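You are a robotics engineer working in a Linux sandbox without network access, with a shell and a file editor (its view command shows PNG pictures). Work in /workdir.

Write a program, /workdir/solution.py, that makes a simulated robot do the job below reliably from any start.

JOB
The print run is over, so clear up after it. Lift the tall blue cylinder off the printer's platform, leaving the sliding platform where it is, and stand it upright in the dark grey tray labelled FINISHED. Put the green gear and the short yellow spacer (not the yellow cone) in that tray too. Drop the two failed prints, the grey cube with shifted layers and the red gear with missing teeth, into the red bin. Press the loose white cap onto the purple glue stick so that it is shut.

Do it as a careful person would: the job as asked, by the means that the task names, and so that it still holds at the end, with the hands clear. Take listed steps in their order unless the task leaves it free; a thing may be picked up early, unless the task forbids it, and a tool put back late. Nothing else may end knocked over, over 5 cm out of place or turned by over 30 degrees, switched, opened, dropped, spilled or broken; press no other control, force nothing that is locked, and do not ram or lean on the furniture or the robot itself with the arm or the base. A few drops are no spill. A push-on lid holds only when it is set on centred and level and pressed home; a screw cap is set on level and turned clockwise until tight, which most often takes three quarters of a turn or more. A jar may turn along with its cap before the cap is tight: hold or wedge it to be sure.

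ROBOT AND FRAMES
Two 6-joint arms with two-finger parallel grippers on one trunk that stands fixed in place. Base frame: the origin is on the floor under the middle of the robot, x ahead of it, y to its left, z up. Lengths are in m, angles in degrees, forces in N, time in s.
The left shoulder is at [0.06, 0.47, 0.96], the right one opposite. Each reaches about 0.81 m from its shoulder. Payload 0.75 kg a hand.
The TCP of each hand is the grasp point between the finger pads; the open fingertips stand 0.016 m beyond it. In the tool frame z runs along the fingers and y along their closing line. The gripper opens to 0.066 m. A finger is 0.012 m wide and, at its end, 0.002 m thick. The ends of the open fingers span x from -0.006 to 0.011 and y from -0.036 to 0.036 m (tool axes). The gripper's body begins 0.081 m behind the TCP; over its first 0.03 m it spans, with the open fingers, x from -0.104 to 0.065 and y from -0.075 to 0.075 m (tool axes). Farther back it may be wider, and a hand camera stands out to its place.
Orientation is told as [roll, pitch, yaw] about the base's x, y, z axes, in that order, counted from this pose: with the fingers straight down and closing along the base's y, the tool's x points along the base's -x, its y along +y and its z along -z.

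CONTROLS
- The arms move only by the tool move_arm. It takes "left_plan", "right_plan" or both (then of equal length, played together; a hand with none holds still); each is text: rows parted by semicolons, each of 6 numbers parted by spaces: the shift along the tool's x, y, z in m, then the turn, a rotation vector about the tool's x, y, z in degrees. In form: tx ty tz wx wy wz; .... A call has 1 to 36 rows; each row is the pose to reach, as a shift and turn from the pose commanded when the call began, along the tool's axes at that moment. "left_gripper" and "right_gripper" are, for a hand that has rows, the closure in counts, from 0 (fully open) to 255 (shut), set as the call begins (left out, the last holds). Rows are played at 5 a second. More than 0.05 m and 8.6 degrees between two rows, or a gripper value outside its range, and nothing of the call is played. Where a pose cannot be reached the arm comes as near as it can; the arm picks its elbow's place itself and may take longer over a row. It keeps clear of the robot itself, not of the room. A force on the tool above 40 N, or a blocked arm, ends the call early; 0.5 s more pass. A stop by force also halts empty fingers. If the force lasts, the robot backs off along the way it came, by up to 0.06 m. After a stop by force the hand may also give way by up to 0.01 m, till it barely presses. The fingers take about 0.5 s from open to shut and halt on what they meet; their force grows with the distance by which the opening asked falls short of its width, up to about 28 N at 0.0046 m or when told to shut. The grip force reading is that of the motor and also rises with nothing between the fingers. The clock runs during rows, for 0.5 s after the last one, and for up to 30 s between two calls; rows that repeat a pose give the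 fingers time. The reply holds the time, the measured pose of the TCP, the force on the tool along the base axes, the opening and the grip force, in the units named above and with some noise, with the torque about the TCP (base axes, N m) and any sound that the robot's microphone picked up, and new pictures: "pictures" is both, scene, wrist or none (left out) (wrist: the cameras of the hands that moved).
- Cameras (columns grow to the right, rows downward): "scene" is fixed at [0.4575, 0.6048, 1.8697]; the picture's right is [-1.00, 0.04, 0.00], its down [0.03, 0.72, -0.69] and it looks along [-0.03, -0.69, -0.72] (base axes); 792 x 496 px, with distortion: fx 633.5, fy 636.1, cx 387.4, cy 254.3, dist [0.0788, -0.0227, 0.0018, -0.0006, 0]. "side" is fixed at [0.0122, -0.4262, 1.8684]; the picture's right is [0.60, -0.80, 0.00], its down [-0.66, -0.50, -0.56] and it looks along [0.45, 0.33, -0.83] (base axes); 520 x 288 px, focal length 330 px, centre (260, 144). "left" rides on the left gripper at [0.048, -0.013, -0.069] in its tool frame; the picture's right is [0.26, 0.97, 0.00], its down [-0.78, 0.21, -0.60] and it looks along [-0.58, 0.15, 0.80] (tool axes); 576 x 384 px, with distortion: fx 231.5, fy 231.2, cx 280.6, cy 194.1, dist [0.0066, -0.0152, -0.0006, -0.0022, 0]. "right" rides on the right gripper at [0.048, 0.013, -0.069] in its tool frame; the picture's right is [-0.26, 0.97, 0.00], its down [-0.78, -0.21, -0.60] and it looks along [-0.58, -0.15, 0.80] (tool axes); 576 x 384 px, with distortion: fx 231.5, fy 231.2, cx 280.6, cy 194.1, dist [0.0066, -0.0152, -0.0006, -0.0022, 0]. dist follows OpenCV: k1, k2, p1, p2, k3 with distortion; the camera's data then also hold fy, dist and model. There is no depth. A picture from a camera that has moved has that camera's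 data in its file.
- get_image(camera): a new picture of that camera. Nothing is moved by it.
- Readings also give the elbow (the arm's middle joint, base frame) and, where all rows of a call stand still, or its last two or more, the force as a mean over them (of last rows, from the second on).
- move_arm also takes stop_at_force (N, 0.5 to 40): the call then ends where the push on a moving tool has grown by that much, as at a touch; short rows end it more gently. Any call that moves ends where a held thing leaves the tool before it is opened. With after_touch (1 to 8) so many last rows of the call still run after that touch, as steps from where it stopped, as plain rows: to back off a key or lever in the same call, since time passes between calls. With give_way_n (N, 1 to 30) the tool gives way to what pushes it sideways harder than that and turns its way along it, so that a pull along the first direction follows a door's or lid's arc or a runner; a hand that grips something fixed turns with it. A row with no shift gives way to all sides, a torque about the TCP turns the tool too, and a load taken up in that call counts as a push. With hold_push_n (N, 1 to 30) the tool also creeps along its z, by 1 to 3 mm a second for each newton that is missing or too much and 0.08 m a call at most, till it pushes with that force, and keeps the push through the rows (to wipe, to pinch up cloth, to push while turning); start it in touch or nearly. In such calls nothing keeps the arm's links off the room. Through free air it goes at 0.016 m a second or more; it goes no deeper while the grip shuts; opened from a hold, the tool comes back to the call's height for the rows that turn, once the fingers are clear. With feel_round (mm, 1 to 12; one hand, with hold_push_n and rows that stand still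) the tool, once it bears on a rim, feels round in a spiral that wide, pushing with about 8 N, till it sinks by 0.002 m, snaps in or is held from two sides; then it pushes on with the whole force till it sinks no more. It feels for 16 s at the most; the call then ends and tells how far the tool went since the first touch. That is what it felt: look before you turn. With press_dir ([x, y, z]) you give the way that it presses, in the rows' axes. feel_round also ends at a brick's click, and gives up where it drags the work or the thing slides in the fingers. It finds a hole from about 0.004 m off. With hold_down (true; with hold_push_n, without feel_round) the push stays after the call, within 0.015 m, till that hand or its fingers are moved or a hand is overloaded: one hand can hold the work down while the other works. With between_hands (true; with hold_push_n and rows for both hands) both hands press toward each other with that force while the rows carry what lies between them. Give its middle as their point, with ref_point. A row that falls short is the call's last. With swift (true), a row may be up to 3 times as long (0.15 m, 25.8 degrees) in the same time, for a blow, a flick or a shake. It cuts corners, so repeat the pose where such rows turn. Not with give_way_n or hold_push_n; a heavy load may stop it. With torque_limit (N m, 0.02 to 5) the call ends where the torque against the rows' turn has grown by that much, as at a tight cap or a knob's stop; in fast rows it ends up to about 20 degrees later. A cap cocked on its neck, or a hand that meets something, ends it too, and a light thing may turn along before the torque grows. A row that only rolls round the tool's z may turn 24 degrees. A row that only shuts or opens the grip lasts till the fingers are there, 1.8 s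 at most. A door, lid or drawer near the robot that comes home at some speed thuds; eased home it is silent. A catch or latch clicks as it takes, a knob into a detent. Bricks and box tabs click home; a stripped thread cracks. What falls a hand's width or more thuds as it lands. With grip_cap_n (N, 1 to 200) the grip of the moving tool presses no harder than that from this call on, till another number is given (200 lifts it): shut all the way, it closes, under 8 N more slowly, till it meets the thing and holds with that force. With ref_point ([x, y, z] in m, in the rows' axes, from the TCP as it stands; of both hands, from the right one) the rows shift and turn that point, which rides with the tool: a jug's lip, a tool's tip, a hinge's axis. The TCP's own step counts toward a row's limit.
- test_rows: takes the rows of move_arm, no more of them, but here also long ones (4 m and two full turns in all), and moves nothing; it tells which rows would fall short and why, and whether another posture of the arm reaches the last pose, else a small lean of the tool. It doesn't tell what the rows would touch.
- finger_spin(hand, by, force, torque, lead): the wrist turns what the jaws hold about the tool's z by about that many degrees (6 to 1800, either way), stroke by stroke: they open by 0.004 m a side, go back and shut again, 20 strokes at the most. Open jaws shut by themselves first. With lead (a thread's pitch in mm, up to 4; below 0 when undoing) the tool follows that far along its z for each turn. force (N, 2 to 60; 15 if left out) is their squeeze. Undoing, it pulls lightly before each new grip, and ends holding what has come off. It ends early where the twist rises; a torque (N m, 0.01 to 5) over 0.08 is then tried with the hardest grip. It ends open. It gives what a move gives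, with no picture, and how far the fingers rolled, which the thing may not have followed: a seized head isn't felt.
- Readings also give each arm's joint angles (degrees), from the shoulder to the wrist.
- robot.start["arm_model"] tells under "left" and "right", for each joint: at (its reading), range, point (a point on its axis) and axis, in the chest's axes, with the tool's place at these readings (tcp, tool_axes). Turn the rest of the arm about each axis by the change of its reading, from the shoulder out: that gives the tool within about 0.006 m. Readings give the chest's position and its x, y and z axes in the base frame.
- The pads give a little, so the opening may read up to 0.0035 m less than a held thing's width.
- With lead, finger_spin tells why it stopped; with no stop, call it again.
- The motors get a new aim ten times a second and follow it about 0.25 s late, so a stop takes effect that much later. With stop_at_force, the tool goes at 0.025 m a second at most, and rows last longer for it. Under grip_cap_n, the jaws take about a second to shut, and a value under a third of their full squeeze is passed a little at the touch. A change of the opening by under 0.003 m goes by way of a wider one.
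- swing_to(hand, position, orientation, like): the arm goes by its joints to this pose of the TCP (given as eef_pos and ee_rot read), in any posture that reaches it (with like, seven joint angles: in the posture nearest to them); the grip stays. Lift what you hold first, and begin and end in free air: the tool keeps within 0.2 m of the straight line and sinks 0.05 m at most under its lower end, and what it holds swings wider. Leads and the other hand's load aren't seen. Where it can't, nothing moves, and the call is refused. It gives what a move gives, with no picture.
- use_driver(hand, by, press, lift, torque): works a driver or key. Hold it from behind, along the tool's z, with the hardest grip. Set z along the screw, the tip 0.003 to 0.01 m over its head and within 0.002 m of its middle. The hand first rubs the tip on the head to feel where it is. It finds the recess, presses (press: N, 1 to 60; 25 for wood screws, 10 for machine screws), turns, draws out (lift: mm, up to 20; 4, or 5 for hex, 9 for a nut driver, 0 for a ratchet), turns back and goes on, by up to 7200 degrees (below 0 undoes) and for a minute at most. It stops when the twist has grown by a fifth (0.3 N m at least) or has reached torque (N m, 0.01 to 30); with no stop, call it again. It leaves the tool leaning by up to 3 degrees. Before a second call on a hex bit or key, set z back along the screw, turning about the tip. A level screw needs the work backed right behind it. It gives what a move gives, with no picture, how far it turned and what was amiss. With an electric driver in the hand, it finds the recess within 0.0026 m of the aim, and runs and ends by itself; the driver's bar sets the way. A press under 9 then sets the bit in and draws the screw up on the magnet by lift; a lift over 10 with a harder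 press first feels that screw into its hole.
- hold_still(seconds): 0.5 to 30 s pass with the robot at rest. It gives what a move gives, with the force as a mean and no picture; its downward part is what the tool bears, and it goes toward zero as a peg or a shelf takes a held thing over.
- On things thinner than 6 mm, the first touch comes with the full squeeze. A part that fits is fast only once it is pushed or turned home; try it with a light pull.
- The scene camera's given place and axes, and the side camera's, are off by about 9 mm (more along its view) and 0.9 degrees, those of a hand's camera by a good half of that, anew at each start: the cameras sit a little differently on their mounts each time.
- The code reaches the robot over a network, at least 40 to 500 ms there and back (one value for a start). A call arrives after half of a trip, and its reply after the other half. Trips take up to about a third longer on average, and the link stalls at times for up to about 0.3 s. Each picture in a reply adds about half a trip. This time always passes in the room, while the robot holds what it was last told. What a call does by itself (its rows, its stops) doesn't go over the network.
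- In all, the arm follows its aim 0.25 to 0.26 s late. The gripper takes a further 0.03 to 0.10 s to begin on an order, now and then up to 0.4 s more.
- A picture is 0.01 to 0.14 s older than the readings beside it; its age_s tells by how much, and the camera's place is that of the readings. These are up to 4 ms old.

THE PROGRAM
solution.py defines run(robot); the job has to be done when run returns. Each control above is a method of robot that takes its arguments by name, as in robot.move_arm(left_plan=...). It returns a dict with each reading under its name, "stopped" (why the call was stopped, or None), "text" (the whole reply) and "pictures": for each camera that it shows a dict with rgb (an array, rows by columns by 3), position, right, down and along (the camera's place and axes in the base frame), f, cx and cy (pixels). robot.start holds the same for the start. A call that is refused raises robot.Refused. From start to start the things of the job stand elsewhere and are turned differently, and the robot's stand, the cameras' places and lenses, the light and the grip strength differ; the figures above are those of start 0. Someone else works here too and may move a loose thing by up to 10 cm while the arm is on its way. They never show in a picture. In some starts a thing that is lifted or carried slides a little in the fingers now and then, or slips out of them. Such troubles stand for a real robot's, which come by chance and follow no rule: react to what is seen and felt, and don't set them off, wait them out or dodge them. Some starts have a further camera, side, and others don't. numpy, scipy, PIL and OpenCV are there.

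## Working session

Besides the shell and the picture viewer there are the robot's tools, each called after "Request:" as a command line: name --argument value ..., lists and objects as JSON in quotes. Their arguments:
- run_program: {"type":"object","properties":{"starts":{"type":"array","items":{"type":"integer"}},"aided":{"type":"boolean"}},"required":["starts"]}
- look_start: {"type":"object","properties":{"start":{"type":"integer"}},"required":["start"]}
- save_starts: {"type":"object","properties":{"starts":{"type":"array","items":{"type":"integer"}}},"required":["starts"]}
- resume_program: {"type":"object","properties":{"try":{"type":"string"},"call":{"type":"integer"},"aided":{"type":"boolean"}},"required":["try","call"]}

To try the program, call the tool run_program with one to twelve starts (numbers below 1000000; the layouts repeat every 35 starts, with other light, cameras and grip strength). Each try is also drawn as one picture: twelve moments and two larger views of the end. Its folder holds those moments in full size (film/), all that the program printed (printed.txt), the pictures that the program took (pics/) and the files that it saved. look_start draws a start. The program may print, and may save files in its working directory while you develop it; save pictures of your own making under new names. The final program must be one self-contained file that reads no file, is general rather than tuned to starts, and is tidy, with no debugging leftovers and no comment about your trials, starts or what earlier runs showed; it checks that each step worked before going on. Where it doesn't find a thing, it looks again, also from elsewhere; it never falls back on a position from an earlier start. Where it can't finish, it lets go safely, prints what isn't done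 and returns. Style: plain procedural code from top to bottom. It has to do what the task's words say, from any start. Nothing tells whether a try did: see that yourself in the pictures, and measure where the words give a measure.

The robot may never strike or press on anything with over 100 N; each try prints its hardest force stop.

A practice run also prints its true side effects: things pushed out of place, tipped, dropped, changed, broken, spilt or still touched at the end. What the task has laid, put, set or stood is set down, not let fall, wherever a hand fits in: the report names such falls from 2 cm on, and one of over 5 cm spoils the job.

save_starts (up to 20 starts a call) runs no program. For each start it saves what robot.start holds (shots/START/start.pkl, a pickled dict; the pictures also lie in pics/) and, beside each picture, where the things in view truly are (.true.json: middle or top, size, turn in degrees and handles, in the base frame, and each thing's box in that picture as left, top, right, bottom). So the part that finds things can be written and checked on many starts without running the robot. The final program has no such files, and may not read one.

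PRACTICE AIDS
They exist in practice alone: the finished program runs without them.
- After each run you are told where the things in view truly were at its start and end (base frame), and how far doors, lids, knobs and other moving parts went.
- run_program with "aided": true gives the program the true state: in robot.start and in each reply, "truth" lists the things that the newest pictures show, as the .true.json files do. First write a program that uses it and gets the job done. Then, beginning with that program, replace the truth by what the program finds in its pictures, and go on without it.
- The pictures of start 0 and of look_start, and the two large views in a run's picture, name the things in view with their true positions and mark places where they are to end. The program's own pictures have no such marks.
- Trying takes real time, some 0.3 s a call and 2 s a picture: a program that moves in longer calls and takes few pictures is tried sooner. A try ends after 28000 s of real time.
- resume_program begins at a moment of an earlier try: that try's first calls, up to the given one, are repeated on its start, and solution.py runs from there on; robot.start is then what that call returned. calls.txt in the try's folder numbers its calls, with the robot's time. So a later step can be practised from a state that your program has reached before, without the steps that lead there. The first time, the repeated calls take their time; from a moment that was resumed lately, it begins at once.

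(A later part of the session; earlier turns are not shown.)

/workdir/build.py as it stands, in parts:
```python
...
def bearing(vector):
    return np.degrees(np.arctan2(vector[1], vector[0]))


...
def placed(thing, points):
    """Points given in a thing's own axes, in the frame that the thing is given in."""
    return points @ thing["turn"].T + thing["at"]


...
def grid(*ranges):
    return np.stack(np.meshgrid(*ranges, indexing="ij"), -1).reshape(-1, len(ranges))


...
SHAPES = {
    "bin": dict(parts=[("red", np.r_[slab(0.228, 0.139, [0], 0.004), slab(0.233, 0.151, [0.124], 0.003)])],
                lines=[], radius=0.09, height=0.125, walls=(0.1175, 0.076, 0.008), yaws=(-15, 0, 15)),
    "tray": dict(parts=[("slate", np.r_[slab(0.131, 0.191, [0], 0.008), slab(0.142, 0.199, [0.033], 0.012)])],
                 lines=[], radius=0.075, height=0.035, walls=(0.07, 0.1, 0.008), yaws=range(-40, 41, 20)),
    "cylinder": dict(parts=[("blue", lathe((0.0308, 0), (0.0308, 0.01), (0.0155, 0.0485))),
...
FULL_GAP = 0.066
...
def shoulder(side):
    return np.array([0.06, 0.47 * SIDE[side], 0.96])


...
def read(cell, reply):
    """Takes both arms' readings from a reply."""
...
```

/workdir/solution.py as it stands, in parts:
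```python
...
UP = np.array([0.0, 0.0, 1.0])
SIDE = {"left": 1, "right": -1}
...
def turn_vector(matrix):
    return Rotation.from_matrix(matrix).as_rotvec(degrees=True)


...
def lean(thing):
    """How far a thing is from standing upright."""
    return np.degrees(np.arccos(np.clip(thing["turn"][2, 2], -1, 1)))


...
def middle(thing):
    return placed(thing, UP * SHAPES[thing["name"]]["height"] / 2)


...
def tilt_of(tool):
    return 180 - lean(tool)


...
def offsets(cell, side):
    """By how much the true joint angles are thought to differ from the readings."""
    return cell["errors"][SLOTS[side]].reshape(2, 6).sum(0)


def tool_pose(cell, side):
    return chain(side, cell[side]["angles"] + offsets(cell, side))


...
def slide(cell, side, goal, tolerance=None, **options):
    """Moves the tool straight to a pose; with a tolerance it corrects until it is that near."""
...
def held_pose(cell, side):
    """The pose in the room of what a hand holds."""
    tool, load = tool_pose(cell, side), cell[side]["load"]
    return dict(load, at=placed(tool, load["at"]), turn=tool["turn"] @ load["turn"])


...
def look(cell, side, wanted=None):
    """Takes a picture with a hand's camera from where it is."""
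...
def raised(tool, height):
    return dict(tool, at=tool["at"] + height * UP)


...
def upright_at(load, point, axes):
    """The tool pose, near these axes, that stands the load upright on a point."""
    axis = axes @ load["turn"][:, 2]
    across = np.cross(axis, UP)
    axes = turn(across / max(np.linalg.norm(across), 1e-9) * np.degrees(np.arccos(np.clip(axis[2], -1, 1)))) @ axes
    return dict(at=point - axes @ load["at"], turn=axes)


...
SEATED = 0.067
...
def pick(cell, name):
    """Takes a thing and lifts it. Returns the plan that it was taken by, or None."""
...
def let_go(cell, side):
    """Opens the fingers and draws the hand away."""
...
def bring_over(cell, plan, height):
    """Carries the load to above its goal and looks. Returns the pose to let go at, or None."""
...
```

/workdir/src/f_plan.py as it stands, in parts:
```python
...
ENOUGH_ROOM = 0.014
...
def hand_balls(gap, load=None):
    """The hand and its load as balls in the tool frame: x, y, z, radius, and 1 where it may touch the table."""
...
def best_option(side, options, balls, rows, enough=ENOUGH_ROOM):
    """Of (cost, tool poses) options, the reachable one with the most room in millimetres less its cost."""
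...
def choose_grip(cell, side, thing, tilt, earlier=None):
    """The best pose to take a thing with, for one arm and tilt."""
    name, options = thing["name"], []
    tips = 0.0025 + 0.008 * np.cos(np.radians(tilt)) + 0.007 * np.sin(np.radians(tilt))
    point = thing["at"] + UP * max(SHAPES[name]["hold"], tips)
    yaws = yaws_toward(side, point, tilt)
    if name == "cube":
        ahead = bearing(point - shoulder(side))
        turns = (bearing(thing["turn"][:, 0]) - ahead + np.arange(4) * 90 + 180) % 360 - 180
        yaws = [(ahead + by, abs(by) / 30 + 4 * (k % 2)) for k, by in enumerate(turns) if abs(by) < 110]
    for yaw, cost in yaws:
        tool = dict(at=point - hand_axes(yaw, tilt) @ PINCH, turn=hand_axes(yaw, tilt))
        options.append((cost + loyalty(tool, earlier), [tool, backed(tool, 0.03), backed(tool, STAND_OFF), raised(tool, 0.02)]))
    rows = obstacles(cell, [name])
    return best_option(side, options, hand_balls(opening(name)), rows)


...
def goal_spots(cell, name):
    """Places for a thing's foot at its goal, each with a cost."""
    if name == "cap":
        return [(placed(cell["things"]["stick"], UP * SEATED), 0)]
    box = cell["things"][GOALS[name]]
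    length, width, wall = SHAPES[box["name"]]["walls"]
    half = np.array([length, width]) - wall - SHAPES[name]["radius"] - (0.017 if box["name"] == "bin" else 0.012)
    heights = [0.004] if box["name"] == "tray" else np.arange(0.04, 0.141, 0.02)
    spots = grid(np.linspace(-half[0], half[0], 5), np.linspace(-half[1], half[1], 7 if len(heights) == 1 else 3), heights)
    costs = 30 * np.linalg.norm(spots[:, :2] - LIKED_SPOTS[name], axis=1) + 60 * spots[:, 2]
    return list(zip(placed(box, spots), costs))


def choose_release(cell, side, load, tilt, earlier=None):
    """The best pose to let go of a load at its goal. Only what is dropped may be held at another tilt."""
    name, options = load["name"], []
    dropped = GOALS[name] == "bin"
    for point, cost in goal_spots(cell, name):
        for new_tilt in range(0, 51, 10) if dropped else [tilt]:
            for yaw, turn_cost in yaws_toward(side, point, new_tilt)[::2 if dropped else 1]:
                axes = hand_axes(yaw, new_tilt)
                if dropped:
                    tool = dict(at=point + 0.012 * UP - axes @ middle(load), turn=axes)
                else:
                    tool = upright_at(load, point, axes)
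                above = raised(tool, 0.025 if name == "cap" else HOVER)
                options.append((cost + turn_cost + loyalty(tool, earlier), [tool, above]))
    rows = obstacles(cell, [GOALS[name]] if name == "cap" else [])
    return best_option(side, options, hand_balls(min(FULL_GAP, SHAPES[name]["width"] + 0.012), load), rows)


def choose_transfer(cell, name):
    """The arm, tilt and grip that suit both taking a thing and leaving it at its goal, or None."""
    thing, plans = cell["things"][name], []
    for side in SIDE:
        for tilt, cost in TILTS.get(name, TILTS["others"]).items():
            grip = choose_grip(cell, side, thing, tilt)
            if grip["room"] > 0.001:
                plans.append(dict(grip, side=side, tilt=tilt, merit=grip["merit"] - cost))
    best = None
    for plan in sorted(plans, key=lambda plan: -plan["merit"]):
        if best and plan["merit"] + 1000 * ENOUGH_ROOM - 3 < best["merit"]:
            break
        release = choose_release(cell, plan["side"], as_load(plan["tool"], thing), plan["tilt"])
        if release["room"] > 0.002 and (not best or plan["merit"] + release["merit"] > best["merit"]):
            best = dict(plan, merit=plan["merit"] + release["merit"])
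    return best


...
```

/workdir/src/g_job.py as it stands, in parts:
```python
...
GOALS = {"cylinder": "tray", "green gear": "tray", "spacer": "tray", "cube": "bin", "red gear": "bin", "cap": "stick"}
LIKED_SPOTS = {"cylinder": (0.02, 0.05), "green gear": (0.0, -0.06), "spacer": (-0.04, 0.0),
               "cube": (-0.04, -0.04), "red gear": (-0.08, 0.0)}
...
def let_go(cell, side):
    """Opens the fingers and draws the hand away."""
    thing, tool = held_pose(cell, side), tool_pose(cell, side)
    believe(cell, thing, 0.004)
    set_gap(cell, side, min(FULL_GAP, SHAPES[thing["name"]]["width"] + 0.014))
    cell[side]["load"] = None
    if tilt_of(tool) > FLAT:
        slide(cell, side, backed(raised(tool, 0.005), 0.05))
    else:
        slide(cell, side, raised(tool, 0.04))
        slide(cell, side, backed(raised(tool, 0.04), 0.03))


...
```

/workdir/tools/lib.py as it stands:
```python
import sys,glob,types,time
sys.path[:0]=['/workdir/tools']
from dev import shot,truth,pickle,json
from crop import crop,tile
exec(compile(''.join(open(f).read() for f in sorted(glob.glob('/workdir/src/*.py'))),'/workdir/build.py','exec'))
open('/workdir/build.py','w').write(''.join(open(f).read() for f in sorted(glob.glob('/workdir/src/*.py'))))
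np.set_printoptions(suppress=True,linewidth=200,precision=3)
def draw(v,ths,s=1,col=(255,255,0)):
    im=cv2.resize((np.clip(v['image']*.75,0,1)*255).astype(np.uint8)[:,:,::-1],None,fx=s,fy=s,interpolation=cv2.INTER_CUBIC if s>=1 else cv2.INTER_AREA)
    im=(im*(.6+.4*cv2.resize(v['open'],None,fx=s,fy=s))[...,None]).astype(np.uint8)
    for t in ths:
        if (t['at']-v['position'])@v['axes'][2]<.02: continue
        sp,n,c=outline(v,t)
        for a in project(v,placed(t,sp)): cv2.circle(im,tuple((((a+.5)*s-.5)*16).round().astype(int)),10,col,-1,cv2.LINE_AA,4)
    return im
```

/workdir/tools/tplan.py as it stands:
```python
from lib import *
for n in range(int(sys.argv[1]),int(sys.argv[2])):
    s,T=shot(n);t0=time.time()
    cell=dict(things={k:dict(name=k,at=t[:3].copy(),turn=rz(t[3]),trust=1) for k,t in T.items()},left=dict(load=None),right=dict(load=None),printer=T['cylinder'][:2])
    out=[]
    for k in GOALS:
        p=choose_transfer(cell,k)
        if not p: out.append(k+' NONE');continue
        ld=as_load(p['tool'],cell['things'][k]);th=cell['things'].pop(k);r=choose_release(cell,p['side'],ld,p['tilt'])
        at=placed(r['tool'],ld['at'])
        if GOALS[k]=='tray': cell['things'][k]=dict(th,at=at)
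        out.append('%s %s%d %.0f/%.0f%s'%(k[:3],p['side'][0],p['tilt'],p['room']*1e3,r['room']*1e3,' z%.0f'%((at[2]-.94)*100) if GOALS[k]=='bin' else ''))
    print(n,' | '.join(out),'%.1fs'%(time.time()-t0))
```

```bash
cd /workdir; python3 - <<'E'
s=open('/workdir/src/f_plan.py').read()
a=s.index("    half = np.array([length, width]) - wall - SHAPES");b=s.index("def choose_release")
s=s[:a]+'''    half = np.array([length, width]) - wall - SHAPES[name]["radius"] - 0.011
    if box["name"] == "tray":
        spots = grid(np.linspace(-half[0], half[0], 7), np.linspace(-half[1], half[1], 13), [0.004])
        costs = 120 * np.linalg.norm(spots[:, :2] - LIKED_SPOTS[name], axis=1)
    else:
        spots = grid(np.linspace(-0.9, 0.9, 5) * half[0], np.linspace(-0.8, 0.8, 3) * half[1], np.arange(0.03, 0.14, 0.015))
        costs = 30 * np.linalg.norm(spots[:, :2] - LIKED_SPOTS[name], axis=1) + 90 * spots[:, 2]
    return list(zip(placed(box, spots), costs))


'''+s[b:]
s=s.replace('''    return best_option(side, options, hand_balls(min(FULL_GAP, SHAPES[name]["width"] + 0.012), load), rows)''','''    return best_option(side, options, hand_balls(SHAPES[name]["width"] + 0.009, load), rows, 0.01)''')
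s=s.replace('''        ahead = bearing(point - shoulder(side))
        turns = (bearing(thing["turn"][:, 0]) - ahead + np.arange(4) * 90 + 180) % 360 - 180
        yaws = [(ahead + by, abs(by) / 30 + 4 * (k % 2)) for k, by in enumerate(turns) if abs(by) < 110]
''','''        ahead, faces = bearing(point - shoulder(side)), bearing(thing["turn"][:, 0])
        turns = [((faces + 90 * k + skew - ahead + 180) % 360 - 180, 4 * (k % 2) + abs(skew) / 3)
                 for k in range(4) for skew in (-30, -15, 0, 15, 30)]
        yaws = [(ahead + by, abs(by) / 30 + cost) for by, cost in turns if abs(by) < 125]
''')
s=s.replace("plan[\"merit\"] + 1000 * ENOUGH_ROOM - 3 < best","plan[\"merit\"] + 8 < best")
open('/workdir/src/f_plan.py','w').write(s)
s=open('/workdir/src/g_job.py').read()
s=s.replace('''{"cylinder": (0.02, 0.05), "green gear": (0.0, -0.06), "spacer": (-0.04, 0.0),''','''{"cylinder": (0.021, 0.051), "green gear": (-0.024, -0.017), "spacer": (0.034, -0.045),''')
s=s.replace('''min(FULL_GAP, SHAPES[thing["name"]]["width"] + 0.014)''','''SHAPES[thing["name"]]["width"] + 0.009''')
open('/workdir/src/g_job.py','w').write(s)
E
python3 tools/tplan.py 0 18 & python3 tools/tplan.py 18 35 > /tmp/o2; wait; cat /tmp/o2
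```

```text
0 cyl r60 14/10 | gre r20 14/10 | spa r30 14/10 | cub r30 14/10 z9 | red r40 14/10 z12 | cap l28 11/10 4.4s
1 cyl r60 14/10 | gre r20 14/10 | spa r30 14/10 | cub r20 14/10 z12 | red l20 14/10 z8 | cap l28 14/10 6.9s
2 cyl r60 14/10 | gre r20 14/10 | spa r30 14/10 | cub r20 14/10 z9 | red r30 14/10 z12 | cap l28 14/10 4.3s
3 cyl r60 14/10 | gre r20 14/10 | spa r30 14/10 | cub r20 14/10 z8 | red r30 14/10 z9 | cap l36 14/10 4.7s
4 cyl r60 13/10 | gre r20 14/10 | spa r20 14/7 | cub l30 14/10 z3 | red l30 14/10 z5 | cap l36 14/10 3.8s
5 cyl r70 14/10 | gre r10 14/10 | spa r30 14/10 | cub r20 14/10 z14 | red l30 14/10 z11 | cap l36 14/10 3.9s
6 cyl r60 14/10 | gre r20 14/10 | spa r20 14/6 | cub r20 14/10 z11 | red l20 14/10 z11 | cap l28 14/10 6.2s
7 cyl r60 13/10 | gre r20 14/10 | spa r20 14/7 | cube NONE | red l20 14/10 z5 | cap l36 14/10 3.2s
8 cyl r65 14/10 | gre r20 14/10 | spa r30 14/10 | cub r20 14/7 z12 | red l20 14/10 z8 | cap l36 14/10 5.2s
9 cyl r70 14/10 | gre r20 14/10 | spa r20 14/7 | cub r20 14/10 z14 | red l20 14/10 z11 | cap l36 14/10 4.9s
10 cyl r60 14/10 | gre r20 14/10 | spa r30 14/10 | cub r30 14/10 z9 | red r20 14/10 z11 | cap l51 14/10 3.9s
11 cyl r60 14/10 | gre r20 14/10 | spa r20 14/7 | cub r20 14/10 z7 | red r30 14/10 z9 | cap l28 12/10 5.8s
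12 cyl r65 14/10 | gre r10 14/10 | spa r30 14/8 | cub l30 14/10 z7 | red l20 14/10 z8 | cap l36 14/10 6.3s
13 cyl r60 14/10 | gre r10 14/10 | spa r30 14/9 | cub r20 14/10 z11 | red l20 14/10 z11 | cap l28 14/10 6.1s
14 cyl r60 14/10 | gre r20 14/10 | spa r20 14/6 | cub r20 8/10 z11 | red l20 14/10 z11 | cap l44 4/10 6.5s
15 cyl r60 14/10 | gre r20 14/9 | spa r20 14/9 | cub r20 14/10 z3 | red r30 14/10 z6 | cap l36 14/10 5.9s
16 cyl r60 14/10 | gre r20 14/10 | spa r30 14/10 | cub l20 14/10 z8 | red l30 14/10 z8 | cap l36 4/10 6.5s
17 cyl r60 14/10 | gre r20 14/10 | spa r20 14/9 | cub r20 14/10 z6 | red r30 14/10 z8 | cap l36 14/10 4.4s
18 cyl r60 14/10 | gre r20 14/10 | spa r30 14/10 | cub r20 14/10 z3 | red r30 14/10 z6 | cap l36 14/10 4.5s
19 cyl r70 14/10 | gre r10 14/10 | spa r20 14/8 | cub r30 9/10 z14 | red r20 8/10 z13 | cap l36 14/10 3.1s
20 cyl r70 14/10 | gre r20 14/10 | spa r30 14/10 | cub l30 13/10 z9 | red l20 14/10 z11 | cap l36 14/10 4.3s
21 cyl r60 14/10 | gre r20 14/10 | spa r20 14/6 | cub l30 14/10 z9 | red l20 14/10 z11 | cap l28 14/10 6.7s
22 cyl r65 14/10 | gre r10 14/10 | spa r10 14/7 | cub l30 14/10 z7 | red l30 14/10 z8 | cap l36 14/10 4.9s
23 cyl r60 14/10 | gre r10 14/10 | spa r20 14/5 | cub r20 11/10 z11 | red l20 14/10 z11 | cap l28 14/10 6.5s
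24 cyl r60 14/10 | gre r20 14/10 | spa r30 14/10 | cub r30 14/10 z7 | red r20 14/10 z9 | cap l36 14/10 4.3s
25 cyl r60 14/10 | gre r20 14/10 | spa r20 14/9 | cub r20 14/10 z3 | red r30 14/9 z6 | cap l44 14/10 3.4s
26 cyl r60 14/10 | gre r20 14/10 | spa r30 14/6 | cub r20 14/10 z5 | red r30 14/10 z5 | cap l36 14/10 3.5s
27 cyl r60 14/10 | gre r10 14/10 | spa r10 14/8 | cub r30 14/10 z12 | red l30 14/10 z8 | cap l28 14/10 5.7s
28 cyl r60 14/10 | gre r20 14/10 | spa r30 14/10 | cub r30 14/10 z7 | red r30 14/10 z9 | cap l36 14/10 4.8s
29 cyl r60 14/10 | gre r20 14/10 | spa r30 14/10 | cub r40 14/10 z8 | red r20 14/10 z9 | cap l36 14/10 5.6s
30 cyl r60 14/10 | gre r20 14/10 | spa r30 14/10 | cub l49 14/10 z8 | red l20 14/10 z8 | cap l28 14/10 7.9s
31 cyl r60 14/10 | gre r20 14/10 | spa r20 14/6 | cub l30 14/10 z9 | red r30 14/10 z12 | cap l28 14/10 6.6s
32 cyl r60 14/10 | gre r20 14/10 | spa r30 14/10 | cub r20 14/10 z7 | red r30 14/10 z9 | cap l36 14/10 4.3s
33 cyl r65 14/10 | gre r20 14/10 | spa r30 14/10 | cub l30 14/10 z7 | red l20 14/10 z8 | cap l44 8/10 6.1s
34 cyl r60 14/10 | gre r20 14/10 | spa r20 14/6 | cub r30 14/10 z10 | red l20 14/10 z11 | cap l36 14/10 6.3s
```

```bash
cd /workdir; cat > exp/tail.py <<'E'


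# ---- development harness
import pickle as _pk, time as _time, traceback as _tb, sys as _sys
np.set_printoptions(suppress=True,linewidth=220,precision=1)
_N={'cylinder':'cylinder','finished tray':'tray','cube with shifted layers':'cube','reject bin':'bin','gear with missing teeth':'red gear','gear':'green gear','spacer':'spacer','glue stick':'stick','glue stick cap':'cap'}
_D=dict(log=[],truth={},cell=None,depth=0,views=[])
def _truth(r):
    seen=set()
    for t in r.get('truth') or []:
        k=_N.get(t['name'])
        if k and 'centre' in t and k not in seen:
            c=np.array(t['centre']);old=_D['truth'].get(k)
            if old is not None and k in('cube','red gear','green gear') and abs(t['size'][2]-_D['size'+k])>.0005 and len([u for u in r['truth'] if u['name']==t['name']])==1 and np.linalg.norm(c-old)>.11: continue
            seen.add(k);_D['truth'][k]=c;_D.setdefault('size'+k,t['size'][2])
def _p(*a): print('%3d'%len(_D['log']),' '*_D['depth'],*a)
class _Robot:
    def __init__(s,r): s.r=r;s.start=r.start;s.Refused=r.Refused;_D['log'].append(('start',{},r.start));_truth(r.start)
    def __getattr__(s,n):
        def f(**k):
            try: r=getattr(s.r,n)(**k)
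            except s.Refused as e: _p('REFUSED',n,e);_D['log'].append((n,k,dict(refused=str(e))));raise
            _D['log'].append((n,k,r));_truth(r)
            extra=[l for l in r['text'].split('\n') if not l.startswith(('left_','right_','clock','chest','picture','truth')) and l.strip()]
            if r.get('stopped') or extra: _p('!!',r.get('stopped'),'|',' / '.join(extra)[:260])
            return r
        return f
def _wrap(name,after,before=None):
    g=globals();f=g[name]
    def w(*a,**k):
        if before: before(*a,**k)
        _D['depth']+=1
        try: r=f(*a,**k)
        finally: _D['depth']-=1
        if after: after(r,*a,**k)
        return r
    g[name]=w
def _err(cell,k):
    t=cell['things'].get(k)
    for s in SIDE:
        if cell[s]['load'] and cell[s]['load']['name']==k: t=held_pose(cell,s)
    return (middle(t)-_D['truth'][k])*1000 if t and k in _D['truth'] else ''
def _obs(r,cell,cam,pic,wanted=None):
    _D['cell']=cell
    _p('see',cam,'want',wanted,('OK' if wanted in r else 'MISSING') if wanted else '',_err(cell,wanted),sorted(x[:3] for x in r),('load %s %s lean %.1f'%(cell[cam]['load']['at']*1000,_err(cell,cell[cam]['load']['name']),lean(held_pose(cell,cam))) if cam in SIDE and cell[cam]['load'] else ''))
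    _D['views'].append(dict(call=len(_D['log'])-1,cam=cam,shown=r,state=_pk.dumps({k:({a:b for a,b in v.items() if a!='album'} if k in SIDE else v) for k,v in cell.items() if k not in('robot',)})))
def _slide(r,cell,side,goal,tol=None,**k):
    t=tool_pose(cell,side);_p('slide',r,'to',goal['at']*1000,'miss',(t['at']-goal['at'])*1000,turn_vector(t['turn']@goal['turn'].T),'F',cell[side]['force'])
def _travel(r,cell,side,goal):
    t=tool_pose(cell,side);_p('travel',side,r,'to',goal['at']*1000,'tilt %.0f'%tilt_of(goal),'miss',(t['at']-goal['at'])*1000,'q',cell[side]['angles'].round())
_wrap('observe',_obs);_wrap('slide',_slide);_wrap('travel',_travel)
_wrap('set_gap',lambda r,cell,side,g:_p('gap %.1f -> %.1f'%(g*1000,cell[side]['gap']*1000)))
_wrap('adopt',lambda r,cell,view,fit:r and _p('adopt',view['camera'],fit['name'],fit['at']*1000,'%.2f'%fit['sure'],_err(cell,fit['name'])))
_wrap('choose_transfer',lambda r,cell,name,*a:_p('plan',name,r and (r['side'],r['tilt'],round(r['room']*1000))))
_wrap('survey',lambda r,cell:_p('surveyed',{k:str(_err(cell,k)) for k in cell['things']},offsets(cell,'left'),offsets(cell,'right')))
for _n in ('search','deliver'): _wrap(_n,lambda r,cell,name,_n=_n:_p(_n,name,'->',r),lambda cell,name,_n=_n:_p('==',_n,name))
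_run=run
def run(robot):
    t0=_time.process_time()
    try: _run(_Robot(robot))
    except Exception: _tb.print_exc(file=_sys.stdout);raise
    finally:
        _p('cpu %.0f'%(_time.process_time()-t0),'pictures',sum(len(r.get('pictures',{})) for _,_,r in _D['log']))
        for _,_,r in _D['log']:
            for p in r.get('pictures',{}).values(): p['rgb']=cv2.imencode('.png',p['rgb'])[1]
        _pk.dump((_D['log'],_D['views']),open('log.pkl','wb'))
E
cat > exp/cap1.py <<'E'


def press_cap(cell):
    plan = pick(cell, "cap")
    if not plan:
        return
    side = plan["side"]
    tool = bring_over(cell, plan, 0.045)
    for height in (0.03, 0.023, 0.022):
        slide(cell, side, raised(tool, height), 0.001)
        look(cell, side, "stick")
        tool = upright_at(cell[side]["load"], placed(cell["things"]["stick"], UP * SEATED), tool["turn"])
        print('   rel', (held_pose(cell,side)['at']-cell['things']['stick']['at'])*1000, (_D['truth']['cap']-_D['truth']['stick'])*1000+[0,0,42.5-14])
    for height in (0.016, 0.01, 0.004, 0, -0.005, -0.01, -0.016, -0.024):
        slide(cell, side, raised(tool, height), learn=height > 0.012)
        look(cell, side)
        print('   rel', (held_pose(cell,side)['at']-cell['things']['stick']['at'])*1000, (_D['truth']['cap']-_D['truth']['stick'])*1000+[0,0,42.5-14])
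    slide(cell, side, tool, learn=False)
    let_go(cell, side)
    look(cell, side)
E
cat > mk.sh <<'E'
#!/bin/sh
cd /workdir; cat src/*.py "$@" exp/tail.py > solution.py
E
chmod +x mk.sh; ./mk.sh exp/cap1.py; grep -o '"size": [^]]*]' shots/0/pics/000_scene.true.json | head -3; python3 -c "
import json;print(json.load(open('shots/0/pics/000_scene.true.json'))['things'][0])"
```

```text
"size": [0.063, 0.063, 0.138]
"size": [0.184, 0.124]
"size": [0.033, 0.027, 0.025]
{'name': 'cylinder', 'centre': [0.719, -0.282, 1.113], 'size': [0.063, 0.063, 0.138], 'yaw': 90.0, 'tilt': 0, 'foot_top_z': [1.044, 1.182], 'box': [208, 153, 248, 228]}
```

Request:
run_program --starts '[0]' --aided true

```text
start 0: the program ran to its end; ended at 317 s after 168 calls; force stops 0; side effects: none; picture: runs/007_start0/film.png
truly, at the start (base frame, m): cylinder middle [0.719, -0.282, 1.113], turned 90.0 degrees; finished tray top [0.56, -0.3, 0.944], turned 90.0 degrees; cube with shifted layers middle [0.386, -0.101, 0.952], turned -23.0 degrees; reject bin middle [0.58, -0.04, 1.002], turned 90.0 degrees; gear with missing teeth middle [0.435, -0.042, 0.948], turned 90.0 degrees; gear middle [0.386, -0.316, 0.948], turned 121.0 degrees; spacer middle [0.402, -0.407, 0.952], turned 166.0 degrees; glue stick middle [0.392, 0.155, 0.982], turned 34.0 degrees; finished tray middle [0.56, -0.3, 0.957], turned 90.0 degrees; cone middle [0.683, 0.535, 0.971], turned 136.0 degrees
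truly, at the end (base frame, m): cylinder middle [0.593, -0.251, 1.013], turned 98.0 degrees; finished tray top [0.56, -0.301, 0.944], turned 90.0 degrees; cube with shifted layers middle [0.664, 0.001, 0.958], turned 129.0 degrees; reject bin middle [0.58, -0.04, 1.002], turned 90.0 degrees; gear with missing teeth middle [0.552, -0.073, 0.952], turned -176.0 degrees; gear middle [0.538, -0.318, 0.952], turned 99.0 degrees; spacer middle [0.597, -0.335, 0.956], turned 170.0 degrees; glue stick middle [0.391, 0.156, 0.982], turned 29.0 degrees; glue stick cap middle [0.391, 0.156, 1.022], turned 72.0 degrees; finished tray middle [0.56, -0.301, 0.957], turned 90.0 degrees
truly, parts that move: bench scale tare button slides from 0 (shut) to 2 (open) mm: -0 at the start, -0 to -0 on the way, -0 at the end; print platform slides from 0 (shut) to 160 (open) mm: 0 at the start, 0 to 0 on the way, 0 at the end; upright cable chain slides from -2 (shut) to 168 (open) mm: 0.2 at the start, 0.2 to 0.3 on the way, 0.3 at the end; print head slides from -5 (shut) to 125 (open) mm: -0 at the start, -0 to -0 on the way, -0 at the end; printer stop key slides from 0 (shut) to 3 (open) mm: -0 at the start, -0 to -0 on the way, -0 at the end; filament feed lever turns from 0 (shut) to 60 (open) degrees: -0 at the start, -0 to -0 on the way, -0 at the end; printer heat key slides from 0 (shut) to 3 (open) mm: -0 at the start, -0 to -0 on the way, -0 at the end; printer gantry slides from 0 (shut) to 168 (open) mm: 0.5 at the start, 0.5 to 0.7 on the way, 0.7 at the end
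0, -170.0] / heard: snap
156  slide True to [ 389.7  153.  1024.1] miss [ 1.9 -2.1  5.4] [-0.7 -0.8  0.1] F [ 7.5 -7.5 17. ]
157  !! None | left joints allow a turn about the tool's z of: [170.0, -170.0]
157  see left want None   ['bin', 'cap', 'sti'] load [ 8.9 -0.  19.7] [-0.5 -2.7 -1.4] lean 1.5
   rel [ 2.2 -2.  67.5] [ 0.  -1.  68.5]
158   !! None | left joints allow a turn about the tool's z of: [170.0, -170.0]
158  slide True to [ 389.7  153.  1019.1] miss [ 2.1 -2.7  9.9] [-1.1 -1.2  0.2] F [ 6.8 -7.5 19. ]
159  !! None | left joints allow a turn about the tool's z of: [170.0, -170.0]
159  see left want None   ['bin', 'cap', 'sti'] load [ 8.9 -0.  19.6] [-1.  -3.1 -1.7] lean 2.1
   rel [ 2.8 -2.5 67.1] [ 1.   0.  68.5]
160   !! None | left joints allow a turn about the tool's z of: [170.0, -170.0]
160  slide True to [ 389.7  153.  1013.1] miss [ 2.6 -2.8 15.4] [-1.8 -1.9  0.2] F [ 7.7 -7.5 23.2]
161  !! None | left joints allow a turn about the tool's z of: [170.0, -170.0]
161  see left want None   ['bin', 'cap', 'sti'] load [ 8.9 -0.1 18.9] [-1.8 -2.3 -0.9] lean 1.5
   rel [ 2.9 -2.5 67. ] [ 1.  -1.  67.5]
162   !! None | left joints allow a turn about the tool's z of: [170.0, -170.0]
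162  slide True to [ 389.7  153.  1005.1] miss [ 3.5 -3.4 21.3] [-2.4 -2.3 -0.1] F [ 3.1 -2.7 22.9]
163  !! None | left joints allow a turn about the tool's z of: [170.0, -170.0]
163  see left want None   ['bin', 'cap', 'sti'] load [ 8.2 -0.1 16.6] [-2.1 -2.6 -2. ] lean 0.9
   rel [ 3.5 -2.8 66.8] [ 1.   0.  68.5]
164   !! None | left joints allow a turn about the tool's z of: [170.0, -170.0]
164  slide True to [ 389.7  153.  1029.1] miss [ 0.9 -0.3 -1. ] [-0.1 -0.3 -0.3] F [-9.9  9.8 -7.9]
165   !! None | left joints allow a turn about the tool's z of: [170.0, -170.0]
165  gap 36.6 -> 36.2
166   !! None | left joints allow a turn about the tool's z of: [170.0, -170.0]
166  slide True to [ 390.6  152.7 1068.1] miss [ 0.8 -1.3 -0.7] [ 0.2 -0.2 -0.3] F [-0.9 -0.6 -9.4]
167   !! None | left joints allow a turn about the tool's z of: [170.0, -170.0]
167  slide True to [ 381.3  162.  1095.1] miss [ 0.1 -1.1  0.5] [ 0.  -0.3 -0.2] F [  0.   -0.3 -10. ]
168  !! None | left joints allow a turn about the tool's z of: [170.0, -170.0]
168  see left want None   ['bin'] 
169   !! None | left joints allow a turn about the tool's z of: [170.0, -170.0]
169  travel left True to [ 290.  470. 1170.] tilt 8 miss [ 0.3  0.3 -1.5] q [ -1. -25.  93.   4. 105.  -1.]
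169  cpu 16 pictures 58
```

```bash
cd /workdir; sed -i "s/l.startswith(('left_','right_','clock'/l.startswith(('left_','right_','left joints','right joints','clock'/" exp/tail.py; grep -v "joints allow a turn about the tool's z of: \[[-0-9., ]*\]$" runs/007_start0/printed.txt | cut -c1-210 | head -175
```

```text
  1   adopt scene bin [580.7 -50.7 940.2] 0.76 [  0.3 -11.9   0.5]
  1   adopt scene tray [ 559.7 -319.2  940.1] 0.77 [  0.4 -15.    0.5]
  1   adopt scene cylinder [ 720.9 -298.9 1044.2] 0.91 [-1.  -9.2  0.1]
  1   adopt scene stick [395.4 152.4 940. ] 0.60 [ 3.  -1.8  0.5]
  1   adopt scene green gear [ 386.2 -318.8  940. ] 0.79 [-0.6 -7.1 -0. ]
  1   adopt scene red gear [436.2 -45.  940. ] 0.57 [ 0.7 -4.6 -0. ]
  1   adopt scene spacer [ 400.3 -417.9  940. ] 0.95 [ -2.4 -14.3  -0. ]
  1   adopt scene cube [ 385.8 -109.2  940. ] 0.89 [-0.5 -7.3  0.5]
  1   adopt scene cap [440.3  53.7 940. ] 0.94 
  1  see scene want None   ['bin', 'cap', 'cub', 'cyl', 'gre', 'red', 'spa', 'sti', 'tra'] 
  1  see side want None   ['bin', 'cyl', 'gre', 'red', 'sti', 'tra'] 
  4   see left want None   [] 
  6   see left want None   ['bin', 'cap', 'sti'] 
 10   see right want None   ['cyl', 'gre', 'spa', 'tra'] 
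 12   see right want None   ['bin', 'cub', 'cyl', 'gre', 'spa', 'sti', 'tra'] 
 14   see right want None   ['bin', 'cap', 'cub', 'gre', 'red', 'sti', 'tra'] 
 14  surveyed {'bin': '[ 2.8 -5.9  0.5]', 'tray': '[ 1.2 -7.5  0.4]', 'cylinder': '[ 2.1 -5.9  0.5]', 'stick': '[ 2.  -1.7  0.6]', 'green gear': '[-0.1 -5.7 -0.1]', 'red gear': '[ 4.5 -4.8 -0. ]', 'spacer': '[ 
 14  == deliver cylinder
 14   plan cylinder ('right', 60, 14)
 15   gap 59.0 -> 59.0
 16   travel right True to [ 661.6 -304.3 1183.6] tilt 60 miss [-0.5  1.2 -0.6] q [16. 19. 59.  0. 41.  3.]
 17   see right want cylinder OK [ 0.4 -6.3  0.5] ['cyl'] 
 18   slide True to [ 690.8 -296.2 1165.1] miss [-2.1  0.4 -5.4] [-0.2  0.3 -1.8] F [-22.3  -5.1  -9. ]
 19   see right want cylinder OK [-0.3 -6.3  0.5] ['cyl'] 
 21   slide True to [ 713.4 -289.7 1151.1] miss [ 0.5 -0.4 -0.4] [-0.   0.3 -2.2] F [-25.1  -7.6 -10.7]
 22   gap 0.0 -> 31.4
 23   slide True to [ 713.9 -289.9 1170.8] miss [ 0.8  1.8 -3.7] [ 0.2  0.2 -0.1] F [8.9 2.  6.9]
 24   slide True to [ 697.1 -293.9 1195.9] miss [ 0.2 -0.2 -9.4] [-0.4  1.6 -0.5] F [ 3.8  0.2 -7.9]
 25   see right want None   ['cyl'] load [90.2  0.5 55.4] [-2.2 -6.8  0.5] lean 2.0
 26   travel right True to [ 579.2 -258.6 1099.6] tilt 60 miss [ 0.1  0.9 -3. ] q [22.  6. 94. -1. 18.  5.]
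 27   see right want tray MISSING [ 0.1 -7.5  0.4] ['cyl'] load [93.   0.4 48.6] [-4.5 -6.3  2.6] lean 4.1
 28   slide True to [ 579.4 -258.2 1060.7] miss [ 0.2 -0.5  1. ] [ 0.8  0.3 -1. ] F [1.8 1.3 6. ]
 29   slide True to [ 579.4 -258.2 1045.7] miss [0.8 0.  6.8] [ 0.6 -0.9 -0.5] F [2.5 1.5 9.4]
 30   gap 40.0 -> 40.2
 31   slide True to [ 538.2 -275.  1078.7] miss [-1.6  0.5  7.6] [ 0.4 -0.5 -0.2] F [14.4  3.9 -0.9]
 31  deliver cylinder -> None
 31  == search cylinder
 32   gap 66.0 -> 65.9
 33   travel right True to [ 514.7 -284.1 1142.9] tilt 30 miss [1.1 3.4 7.2] q [21.  7. 69.  5. 71. -2.]
 34   see right want cylinder OK [-4.3 -4.5  0.6] ['bin', 'cyl', 'tra'] 
 34  search cylinder -> True
 34  == deliver green gear
 34   plan green gear ('right', 20, 14)
 35   travel right True to [ 363.2 -330.2 1022. ] tilt 20 miss [ 1.4 -0.  -0.1] q [ 24. -17. 117.   3.  58.  -2.]
 36   see right want green gear OK [-2.9 -5.3 -0. ] ['bin', 'cub', 'cyl', 'gre', 'spa', 'tra'] 
 37   slide True to [ 374.4 -325.3  987.2] miss [-0.1  0.2  1.2] [-0.3 -0.3  0.7] F [ 0.4 -0.4  7.5]
 38   see right want green gear OK [-3.  -4.9  0. ] ['bin', 'cyl', 'gre', 'spa', 'tra'] 
 39   slide True to [ 383.1 -320.9  961. ] miss [-0.2  1.6 -0.1] [ 0.4 -0.  -0.2] F [0.8 0.8 6. ]
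 40   gap 0.0 -> 52.2
 41   slide True to [ 383.  -319.3  980.4] miss [3.7 1.1 3.1] [ 0.4 -0.5 -0.1] F [  1.9   0.3 -10.5]
 42   slide True to [ 376.8 -322.2 1014.2] miss [-0.1 -0.   2. ] [ 0.4 -0.5 -0. ] F [ 2.7 -0.5 -8.4]
 43   see right want None   ['cub', 'cyl', 'gre', 'spa'] load [ 7.8  0.1 18.3] [-2.7 -5.8  0.9] lean 2.0
 44   travel right True to [ 533.7 -323.9 1013.9] tilt 19 miss [-0.5  0.   1. ] q [19. 14. 82. -3. 65. 18.]
 45   see right want tray OK [-2.8 -6.2  0.4] ['gre', 'tra'] load [ 8.2  0.3 17.7] [-3.5 -5.1  0.6] lean 1.2
 46   slide True to [ 534.5 -324.   975.5] miss [-1.4  0.8 -2.2] [-0.1  0.3  0.1] F [ 2.  -0.7  6.5]
 47   slide True to [ 534.5 -324.   960.5] miss [0.6 1.4 2.9] [ 0.3 -0.6 -0.1] F [ 6.9  2.6 12.3]
 48   gap 63.0 -> 63.4
 49   slide True to [ 535.1 -322.6 1003.5] miss [ 0.1 -1.  -1.1] [-0.1  0.1  0.3] F [ 0.8  1.4 -8.8]
 50   slide True to [ 524.4 -322.8 1031.5] miss [ 1.1  0.2 -0.8] [ 0.1  0.2 -0.1] F [ 2.2 -0.8 -8.2]
 50  deliver green gear -> None
 50  == search green gear
 51   travel right True to [ 508.9 -330.2 1099.7] tilt 10 miss [-0.5  1.3  0.3] q [17. 16. 61.  3. 91. -1.]
 52   see right want green gear OK [-4.6 -4.1  0. ] ['cyl', 'gre', 'tra'] 
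 52  search green gear -> True
 52  == deliver spacer
 52   plan spacer ('right', 20, 14)
 53   travel right True to [ 377.7 -416.  1022. ] tilt 20 miss [ 0.2 -0.   0.7] q [  9. -20. 120.   3.  58.  -2.]
 54   see right want spacer OK [-2.6 -5.1 -0.1] ['spa', 'tra'] 
 55   slide True to [ 390.  -413.7  987.2] miss [-0.7 -0.   1. ] [-0.  -0.3  0.1] F [ 0.6 -0.5  6.9]
 56   see right want spacer OK [-2.7 -5.  -0.1] ['spa', 'tra'] 
 57   slide True to [ 399.3 -412.   960.9] miss [-0.7  0.5  1.3] [-0.   0.1 -0.3] F [ 1.6 -1.4  7. ]
 58   gap 0.0 -> 32.8
 59   slide True to [ 398.8 -411.   981.3] miss [ 0.5  0.9 -0.3] [ 0.  -0.1  0. ] F [ 2.2 -0.2 -9.3]
 60   slide True to [ 392.  -412.1 1015.1] miss [-0.5  0.2 -0.8] [ 0.1 -0.2 -0.1] F [ 2.3  2.1 -9.2]
 61   see right want None   ['spa', 'tra'] load [ 6.6  0.1 20. ] [-3.1 -5.4 -0. ] lean 1.0
 62   travel right True to [ 589.7 -338.4 1015. ] tilt 19 miss [-0.1 -0.5 -3.1] q [13. 24. 66.  3. 69. -1.]
 63   see right want tray MISSING [-3.3 -4.8  0.5] ['cyl', 'spa'] load [ 7.4  0.3 18.7] [-4.7 -3.2 -2.2] lean 0.2
 64   slide True to [ 591.3 -338.1  976. ] miss [ 1.2 -0.6 -1.2] [-0. -0.  0.] F [2.7 0.9 6.7]
 65   slide True to [ 591.3 -338.1  961. ] miss [ 2.  -0.3  1. ] [ 0.1 -0.4 -0. ] F [6.1 1.7 9.6]
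 66   gap 42.6 -> 42.7
 67   slide True to [ 593.3 -338.4 1002. ] miss [ 1.  -0.3 -0.5] [ 0.  -0.  -0.1] F [ 0.7 -0.1 -7.8]
 68   slide True to [ 583.6 -340.7 1030.3] miss [-0.3 -0.2 -0.6] [ 0.1 -0.  -0.2] F [ 2.   0.5 -8.3]
 68  deliver spacer -> None
 68  == search spacer
 69   gap 66.0 -> 65.8
 70   travel right True to [ 567.1 -344.6 1103.7] tilt 10 miss [0.2 0.3 0.3] q [ 13.  32.  34.   3. 102.  -1.]
 71   see right want spacer OK [-4.5 -3.3  0.1] ['cyl', 'gre', 'spa', 'tra'] 
 71  search spacer -> True
 71  == deliver cube
 71   plan cube ('right', 20, 14)
 72   gap 55.0 -> 54.7
 73   travel right True to [ 364.4  -94.9 1022. ] tilt 20 miss [-0.6  0.9 -0.2] q [ 58.  22.  69. -16.  85.  81.]
 74    adopt right cylinder [ 553.5 -231.1  943.4] 0.63 [-41.2  21.   -0.1]
 74   see right want cube OK [-2.  -3.1  0.5] ['bin', 'cub', 'cyl', 'gre', 'spa', 'tra'] 
 75   slide True to [ 375.2 -100.4  987.2] miss [-1.2  0.1 -2.9] [0.  0.6 0.4] F [0.8 2.9 5.7]
 76   see right want cube OK [-2.4 -3.5  0.4] ['cub', 'cyl', 'red', 'spa', 'tra'] 
 77   slide True to [ 383.7 -104.5  960.8] miss [-0.1 -0.  -1.1] [-0.1 -0.1 -0. ] F [1.  2.6 6.5]
 78   gap 0.0 -> 25.0
 79   slide True to [ 384.  -104.1  979.1] miss [ 0.1 -0.2  0.6] [-0.1  0.2  0.1] F [ 0.2  1.2 -7.8]
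 80   slide True to [ 377.7 -101.4 1012.9] miss [ 1.1 -0.9 -0.5] [ 0.  -0.1 -0.3] F [ 0.4 -0.5 -7.7]
 81   see right want None   ['cub', 'cyl'] load [ 6.4  0.1 18.8] [-1.9 -4.5  0.9] lean 1.3
 82   travel right True to [ 576.2  -14.5 1098.2] tilt 50 miss [ 1.7  2.4 -0.9] q [41. 43. 29.  3. 56. -1.]
 83   see right want bin MISSING [-1.3 -5.4  0.4] [] load [ 6.4  0.1 18.8] [-1.2 -4.4 -1.1] lean 31.3
 84   slide True to [ 576.2  -14.5 1060.2] miss [ 0.5 -0.8  4.4] [ 0.1 -0.5  0.1] F [22.7 20.4  7.3]
 85   slide True to [ 576.2  -14.5 1045.2] miss [-0.2 -1.1  0.9] [ 0.1 -0.2 -0.1] F [24.2 19.7  5.2]
 86   gap 36.0 -> 35.8
 87   slide True to [ 576.   -15.7 1086. ] miss [-0.  -2.4 -1. ] [-0.4  0.1 -0.2] F [-21.4 -18.8 -10.4]
 88   slide True to [ 558.7  -30.9 1105.2] miss [-1.1  0.1  0.6] [ 0.1 -0.1  0.2] F [23.1 19.9  7.4]
 88  deliver cube -> None
 88  == deliver red gear
 88   plan red gear ('right', 40, 13)
 89   gap 66.0 -> 65.8
 90   travel right True to [ 391.2  -50.1 1010.9] tilt 40 miss [-1.9  0.4 -2. ] q [ 63.  21.  80. -35.  62.  72.]
 91   see right want red gear MISSING [ 0.7 -5.5 -0.1] ['bin', 'cap', 'tra'] 
 92   slide True to [ 391.2  -50.1 1010.9] miss [-0.9 -0.5 -2. ] [ 0.   0.1 -0.2] F [ 1.9  6.9 -2.5]
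 92  deliver red gear -> None
 92  == search red gear
 93   travel right True to [ 392.9  -75.7 1088.9] tilt 20 miss [-0.6  0.8  2.4] q [52. 19. 60. -3. 80. 18.]
 94    adopt right cylinder [ 580.  -249.4  952.7] 0.69 [-5.3 -2.8  0.8]
 94   see right want red gear MISSING [ 0.7 -5.5 -0.1] ['bin', 'cap', 'cyl', 'sti'] 
 95   travel right True to [ 420.5 -121.2 1154.7] tilt 20 miss [-0.2 -0.4  1.2] q [ 39.  24.  39.  16. 100. -36.]
 96   see right want red gear OK [-0.1 -5.4  0.1] ['bin', 'cap', 'red', 'sti'] 
 96  search red gear -> True
 96  == deliver red gear
 96   plan red gear ('right', 40, 13)
 97   travel right True to [ 390.3  -50.  1011. ] tilt 40 miss [1.2 0.5 3.8] q [ 63.  21.  78. -36.  63.  72.]
 98   see right want red gear MISSING [53.9 75.6  0.1] ['bin', 'cap', 'tra'] 
 99   slide True to [ 390.3  -50.  1011. ] miss [-0.2 -0.9 -3.2] [-0.1  0.1  0.1] F [ 8.1 16.6  1.1]
 99  deliver red gear -> None
 99  == search red gear
100   travel right True to [ 392.   -75.6 1089. ] tilt 20 miss [ 0.3  0.6 -3. ] q [52. 19. 62. -3. 79. 18.]
101   see right want red gear MISSING [53.9 75.6  0.1] ['bin', 'cap', 'cyl', 'sti'] 
102   travel right True to [ 419.8 -121.1 1154.8] tilt 20 miss [-0.9 -1.3  3.9] q [ 39.  23.  39.  16. 100. -36.]
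103   see right want red gear MISSING [53.9 75.6  0.1] ['bin', 'cap', 'sti'] 
104   travel right True to [ 290. -470. 1170.] tilt 8 miss [-0.5 -1.5 -0.2] q [ -1. -26.  94.   3. 103.  -1.]
105   !! None | taken
106   !! None | taken
107   travel right True to [ 355.2 -153.  1144.9] tilt 10 miss [-2.7 -2.2  1.8] q [46. 10. 61.  3. 98. -1.]
108    adopt right red gear [ 378.7 -126.7  938.1] 0.57 [-2.8 -4.1 -0. ]
108   see right want red gear OK [-2.9 -4.2 -0. ] ['bin', 'cap', 'cyl', 'gre', 'red', 'spa', 'tra'] 
109   travel right True to [ 378.1 -127.2 1098. ] tilt 0 miss [-0.8  0.9 -1.4] q [ 47.  25.  48.   3. 106.  -1.]
110   see right want red gear OK [-2.9 -4.1 -0. ] ['bin', 'cap', 'cyl', 'gre', 'red'] 
110  search red gear -> True
110  == deliver red gear
110   plan red gear ('right', 20, 14)
111   travel right True to [ 363.  -143.4 1022. ] tilt 20 miss [0.3 0.2 0.1] q [47.  3. 95.  3. 60. -1.]
112   see right want red gear OK [-2.1 -4.7 -0.2] ['bin', 'cap', 'red'] 
113   slide True to [ 372.5 -134.6  987. ] miss [-0.  -0.2 -0.5] [-0.2  0.   0.2] F [-1.6 -0.9  5.8]
114   see right want red gear OK [-1.7 -4.8 -0.5] ['bin', 'cap', 'red'] 
115   slide True to [ 379.4 -127.7  960.5] miss [0.6 0.5 1.1] [0.1 0.  0. ] F [0.7 1.4 6.9]
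116   gap 0.0 -> 50.4
117   slide True to [ 381.  -126.5  981.2] miss [0.4 0.3 0.1] [-0.1  0.1  0.1] F [ 0.5  1.4 -8.4]
118   slide True to [ 376.2 -131.6 1014.9] miss [ 0.7 -1.1 -0.3] [-0.2 -0.1 -0.2] F [ 2.2  0.6 -8.2]
119   see right want None   ['bin'] load [ 9.5  0.  19.6] [-2.  -6.7 -0.4] lean 0.3
120   travel right True to [ 544.5  -47.2 1120.7] tilt 40 miss [ 0.4  2.3 -1.3] q [41. 41. 23.  3. 74. -1.]
121   see right want bin MISSING [-1.6 -5.5  0.4] [] load [ 9.5  0.  19.6] [-3.9 -9.4  4.3] lean 19.7
122   slide True to [ 544.5  -47.2 1082.7] miss [-0.4  0.5 -1.3] [-0.   0.1  0.1] F [24.5 21.   9.3]
123   slide True to [ 544.5  -47.2 1067.7] miss [ 0.7 -0.6 -1. ] [-0.3 -0.  -0.1] F [23.1 19.8  8. ]
124   gap 63.0 -> 62.4
125   slide True to [ 545.3  -47.8 1106.7] miss [-0.2 -1.6 -0.1] [ 0.1  0.1 -0.2] F [-21.1 -17.2 -13.6]
126   slide True to [ 530.7  -60.3 1129.7] miss [ 0.9 -1.9 -1.2] [-0.5  0.3 -0.2] F [22.2 19.4 11.2]
126  deliver red gear -> None
126  plan cap ('left', 28, 12)
127  travel right True to [ 290. -470. 1170.] tilt 8 miss [-0.9  1.4  0.8] q [ -0. -26.  94.   3. 103.  -1.]
128  gap 55.6 -> 56.0
129  travel left True to [ 411.1   73.8 1020.9] tilt 28 miss [-0.   1.2 -4.3] q [-52.  17.  81.  14.  57. -23.]
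130  see left want cap OK [-2.5 -3.4  0.1] ['bin', 'cap'] 
131  slide True to [425.5  64.2 988.3] miss [-0.3  0.3 -2. ] [ 0.2  0.3 -0.1] F [-10.7  14.9  -3.1]
132  see left want cap OK [-2.5 -3.6  0.1] ['bin', 'cap'] 
133  slide True to [436.6  57.  963.6] miss [-0.5 -0.5 -0.8] [ 0.3  0.3 -0.1] F [-12.1  14.   -1.4]
134  gap 0.0 -> 26.4
135  slide True to [437.   56.4 983.1] miss [-0.4 -0.7 -1.3] [-0.2  0.1 -0.2] F [-1.4  1.7 -9.4]
136  slide True to [ 429.1   61.4 1015.8] miss [-0.5  0.4 -0.3] [-0.1 -0.   0.1] F [-0.6  1.2 -9.4]
137  see left want None   ['cap'] load [ 9.2 -0.2 19.8] [-2.8 -3.8  0.6] lean 1.1
138  travel left True to [ 389.5  153.2 1073.9] tilt 27 miss [1.2 1.  0.5] q [-44.   2.  90.   4.  62.  -1.]
```

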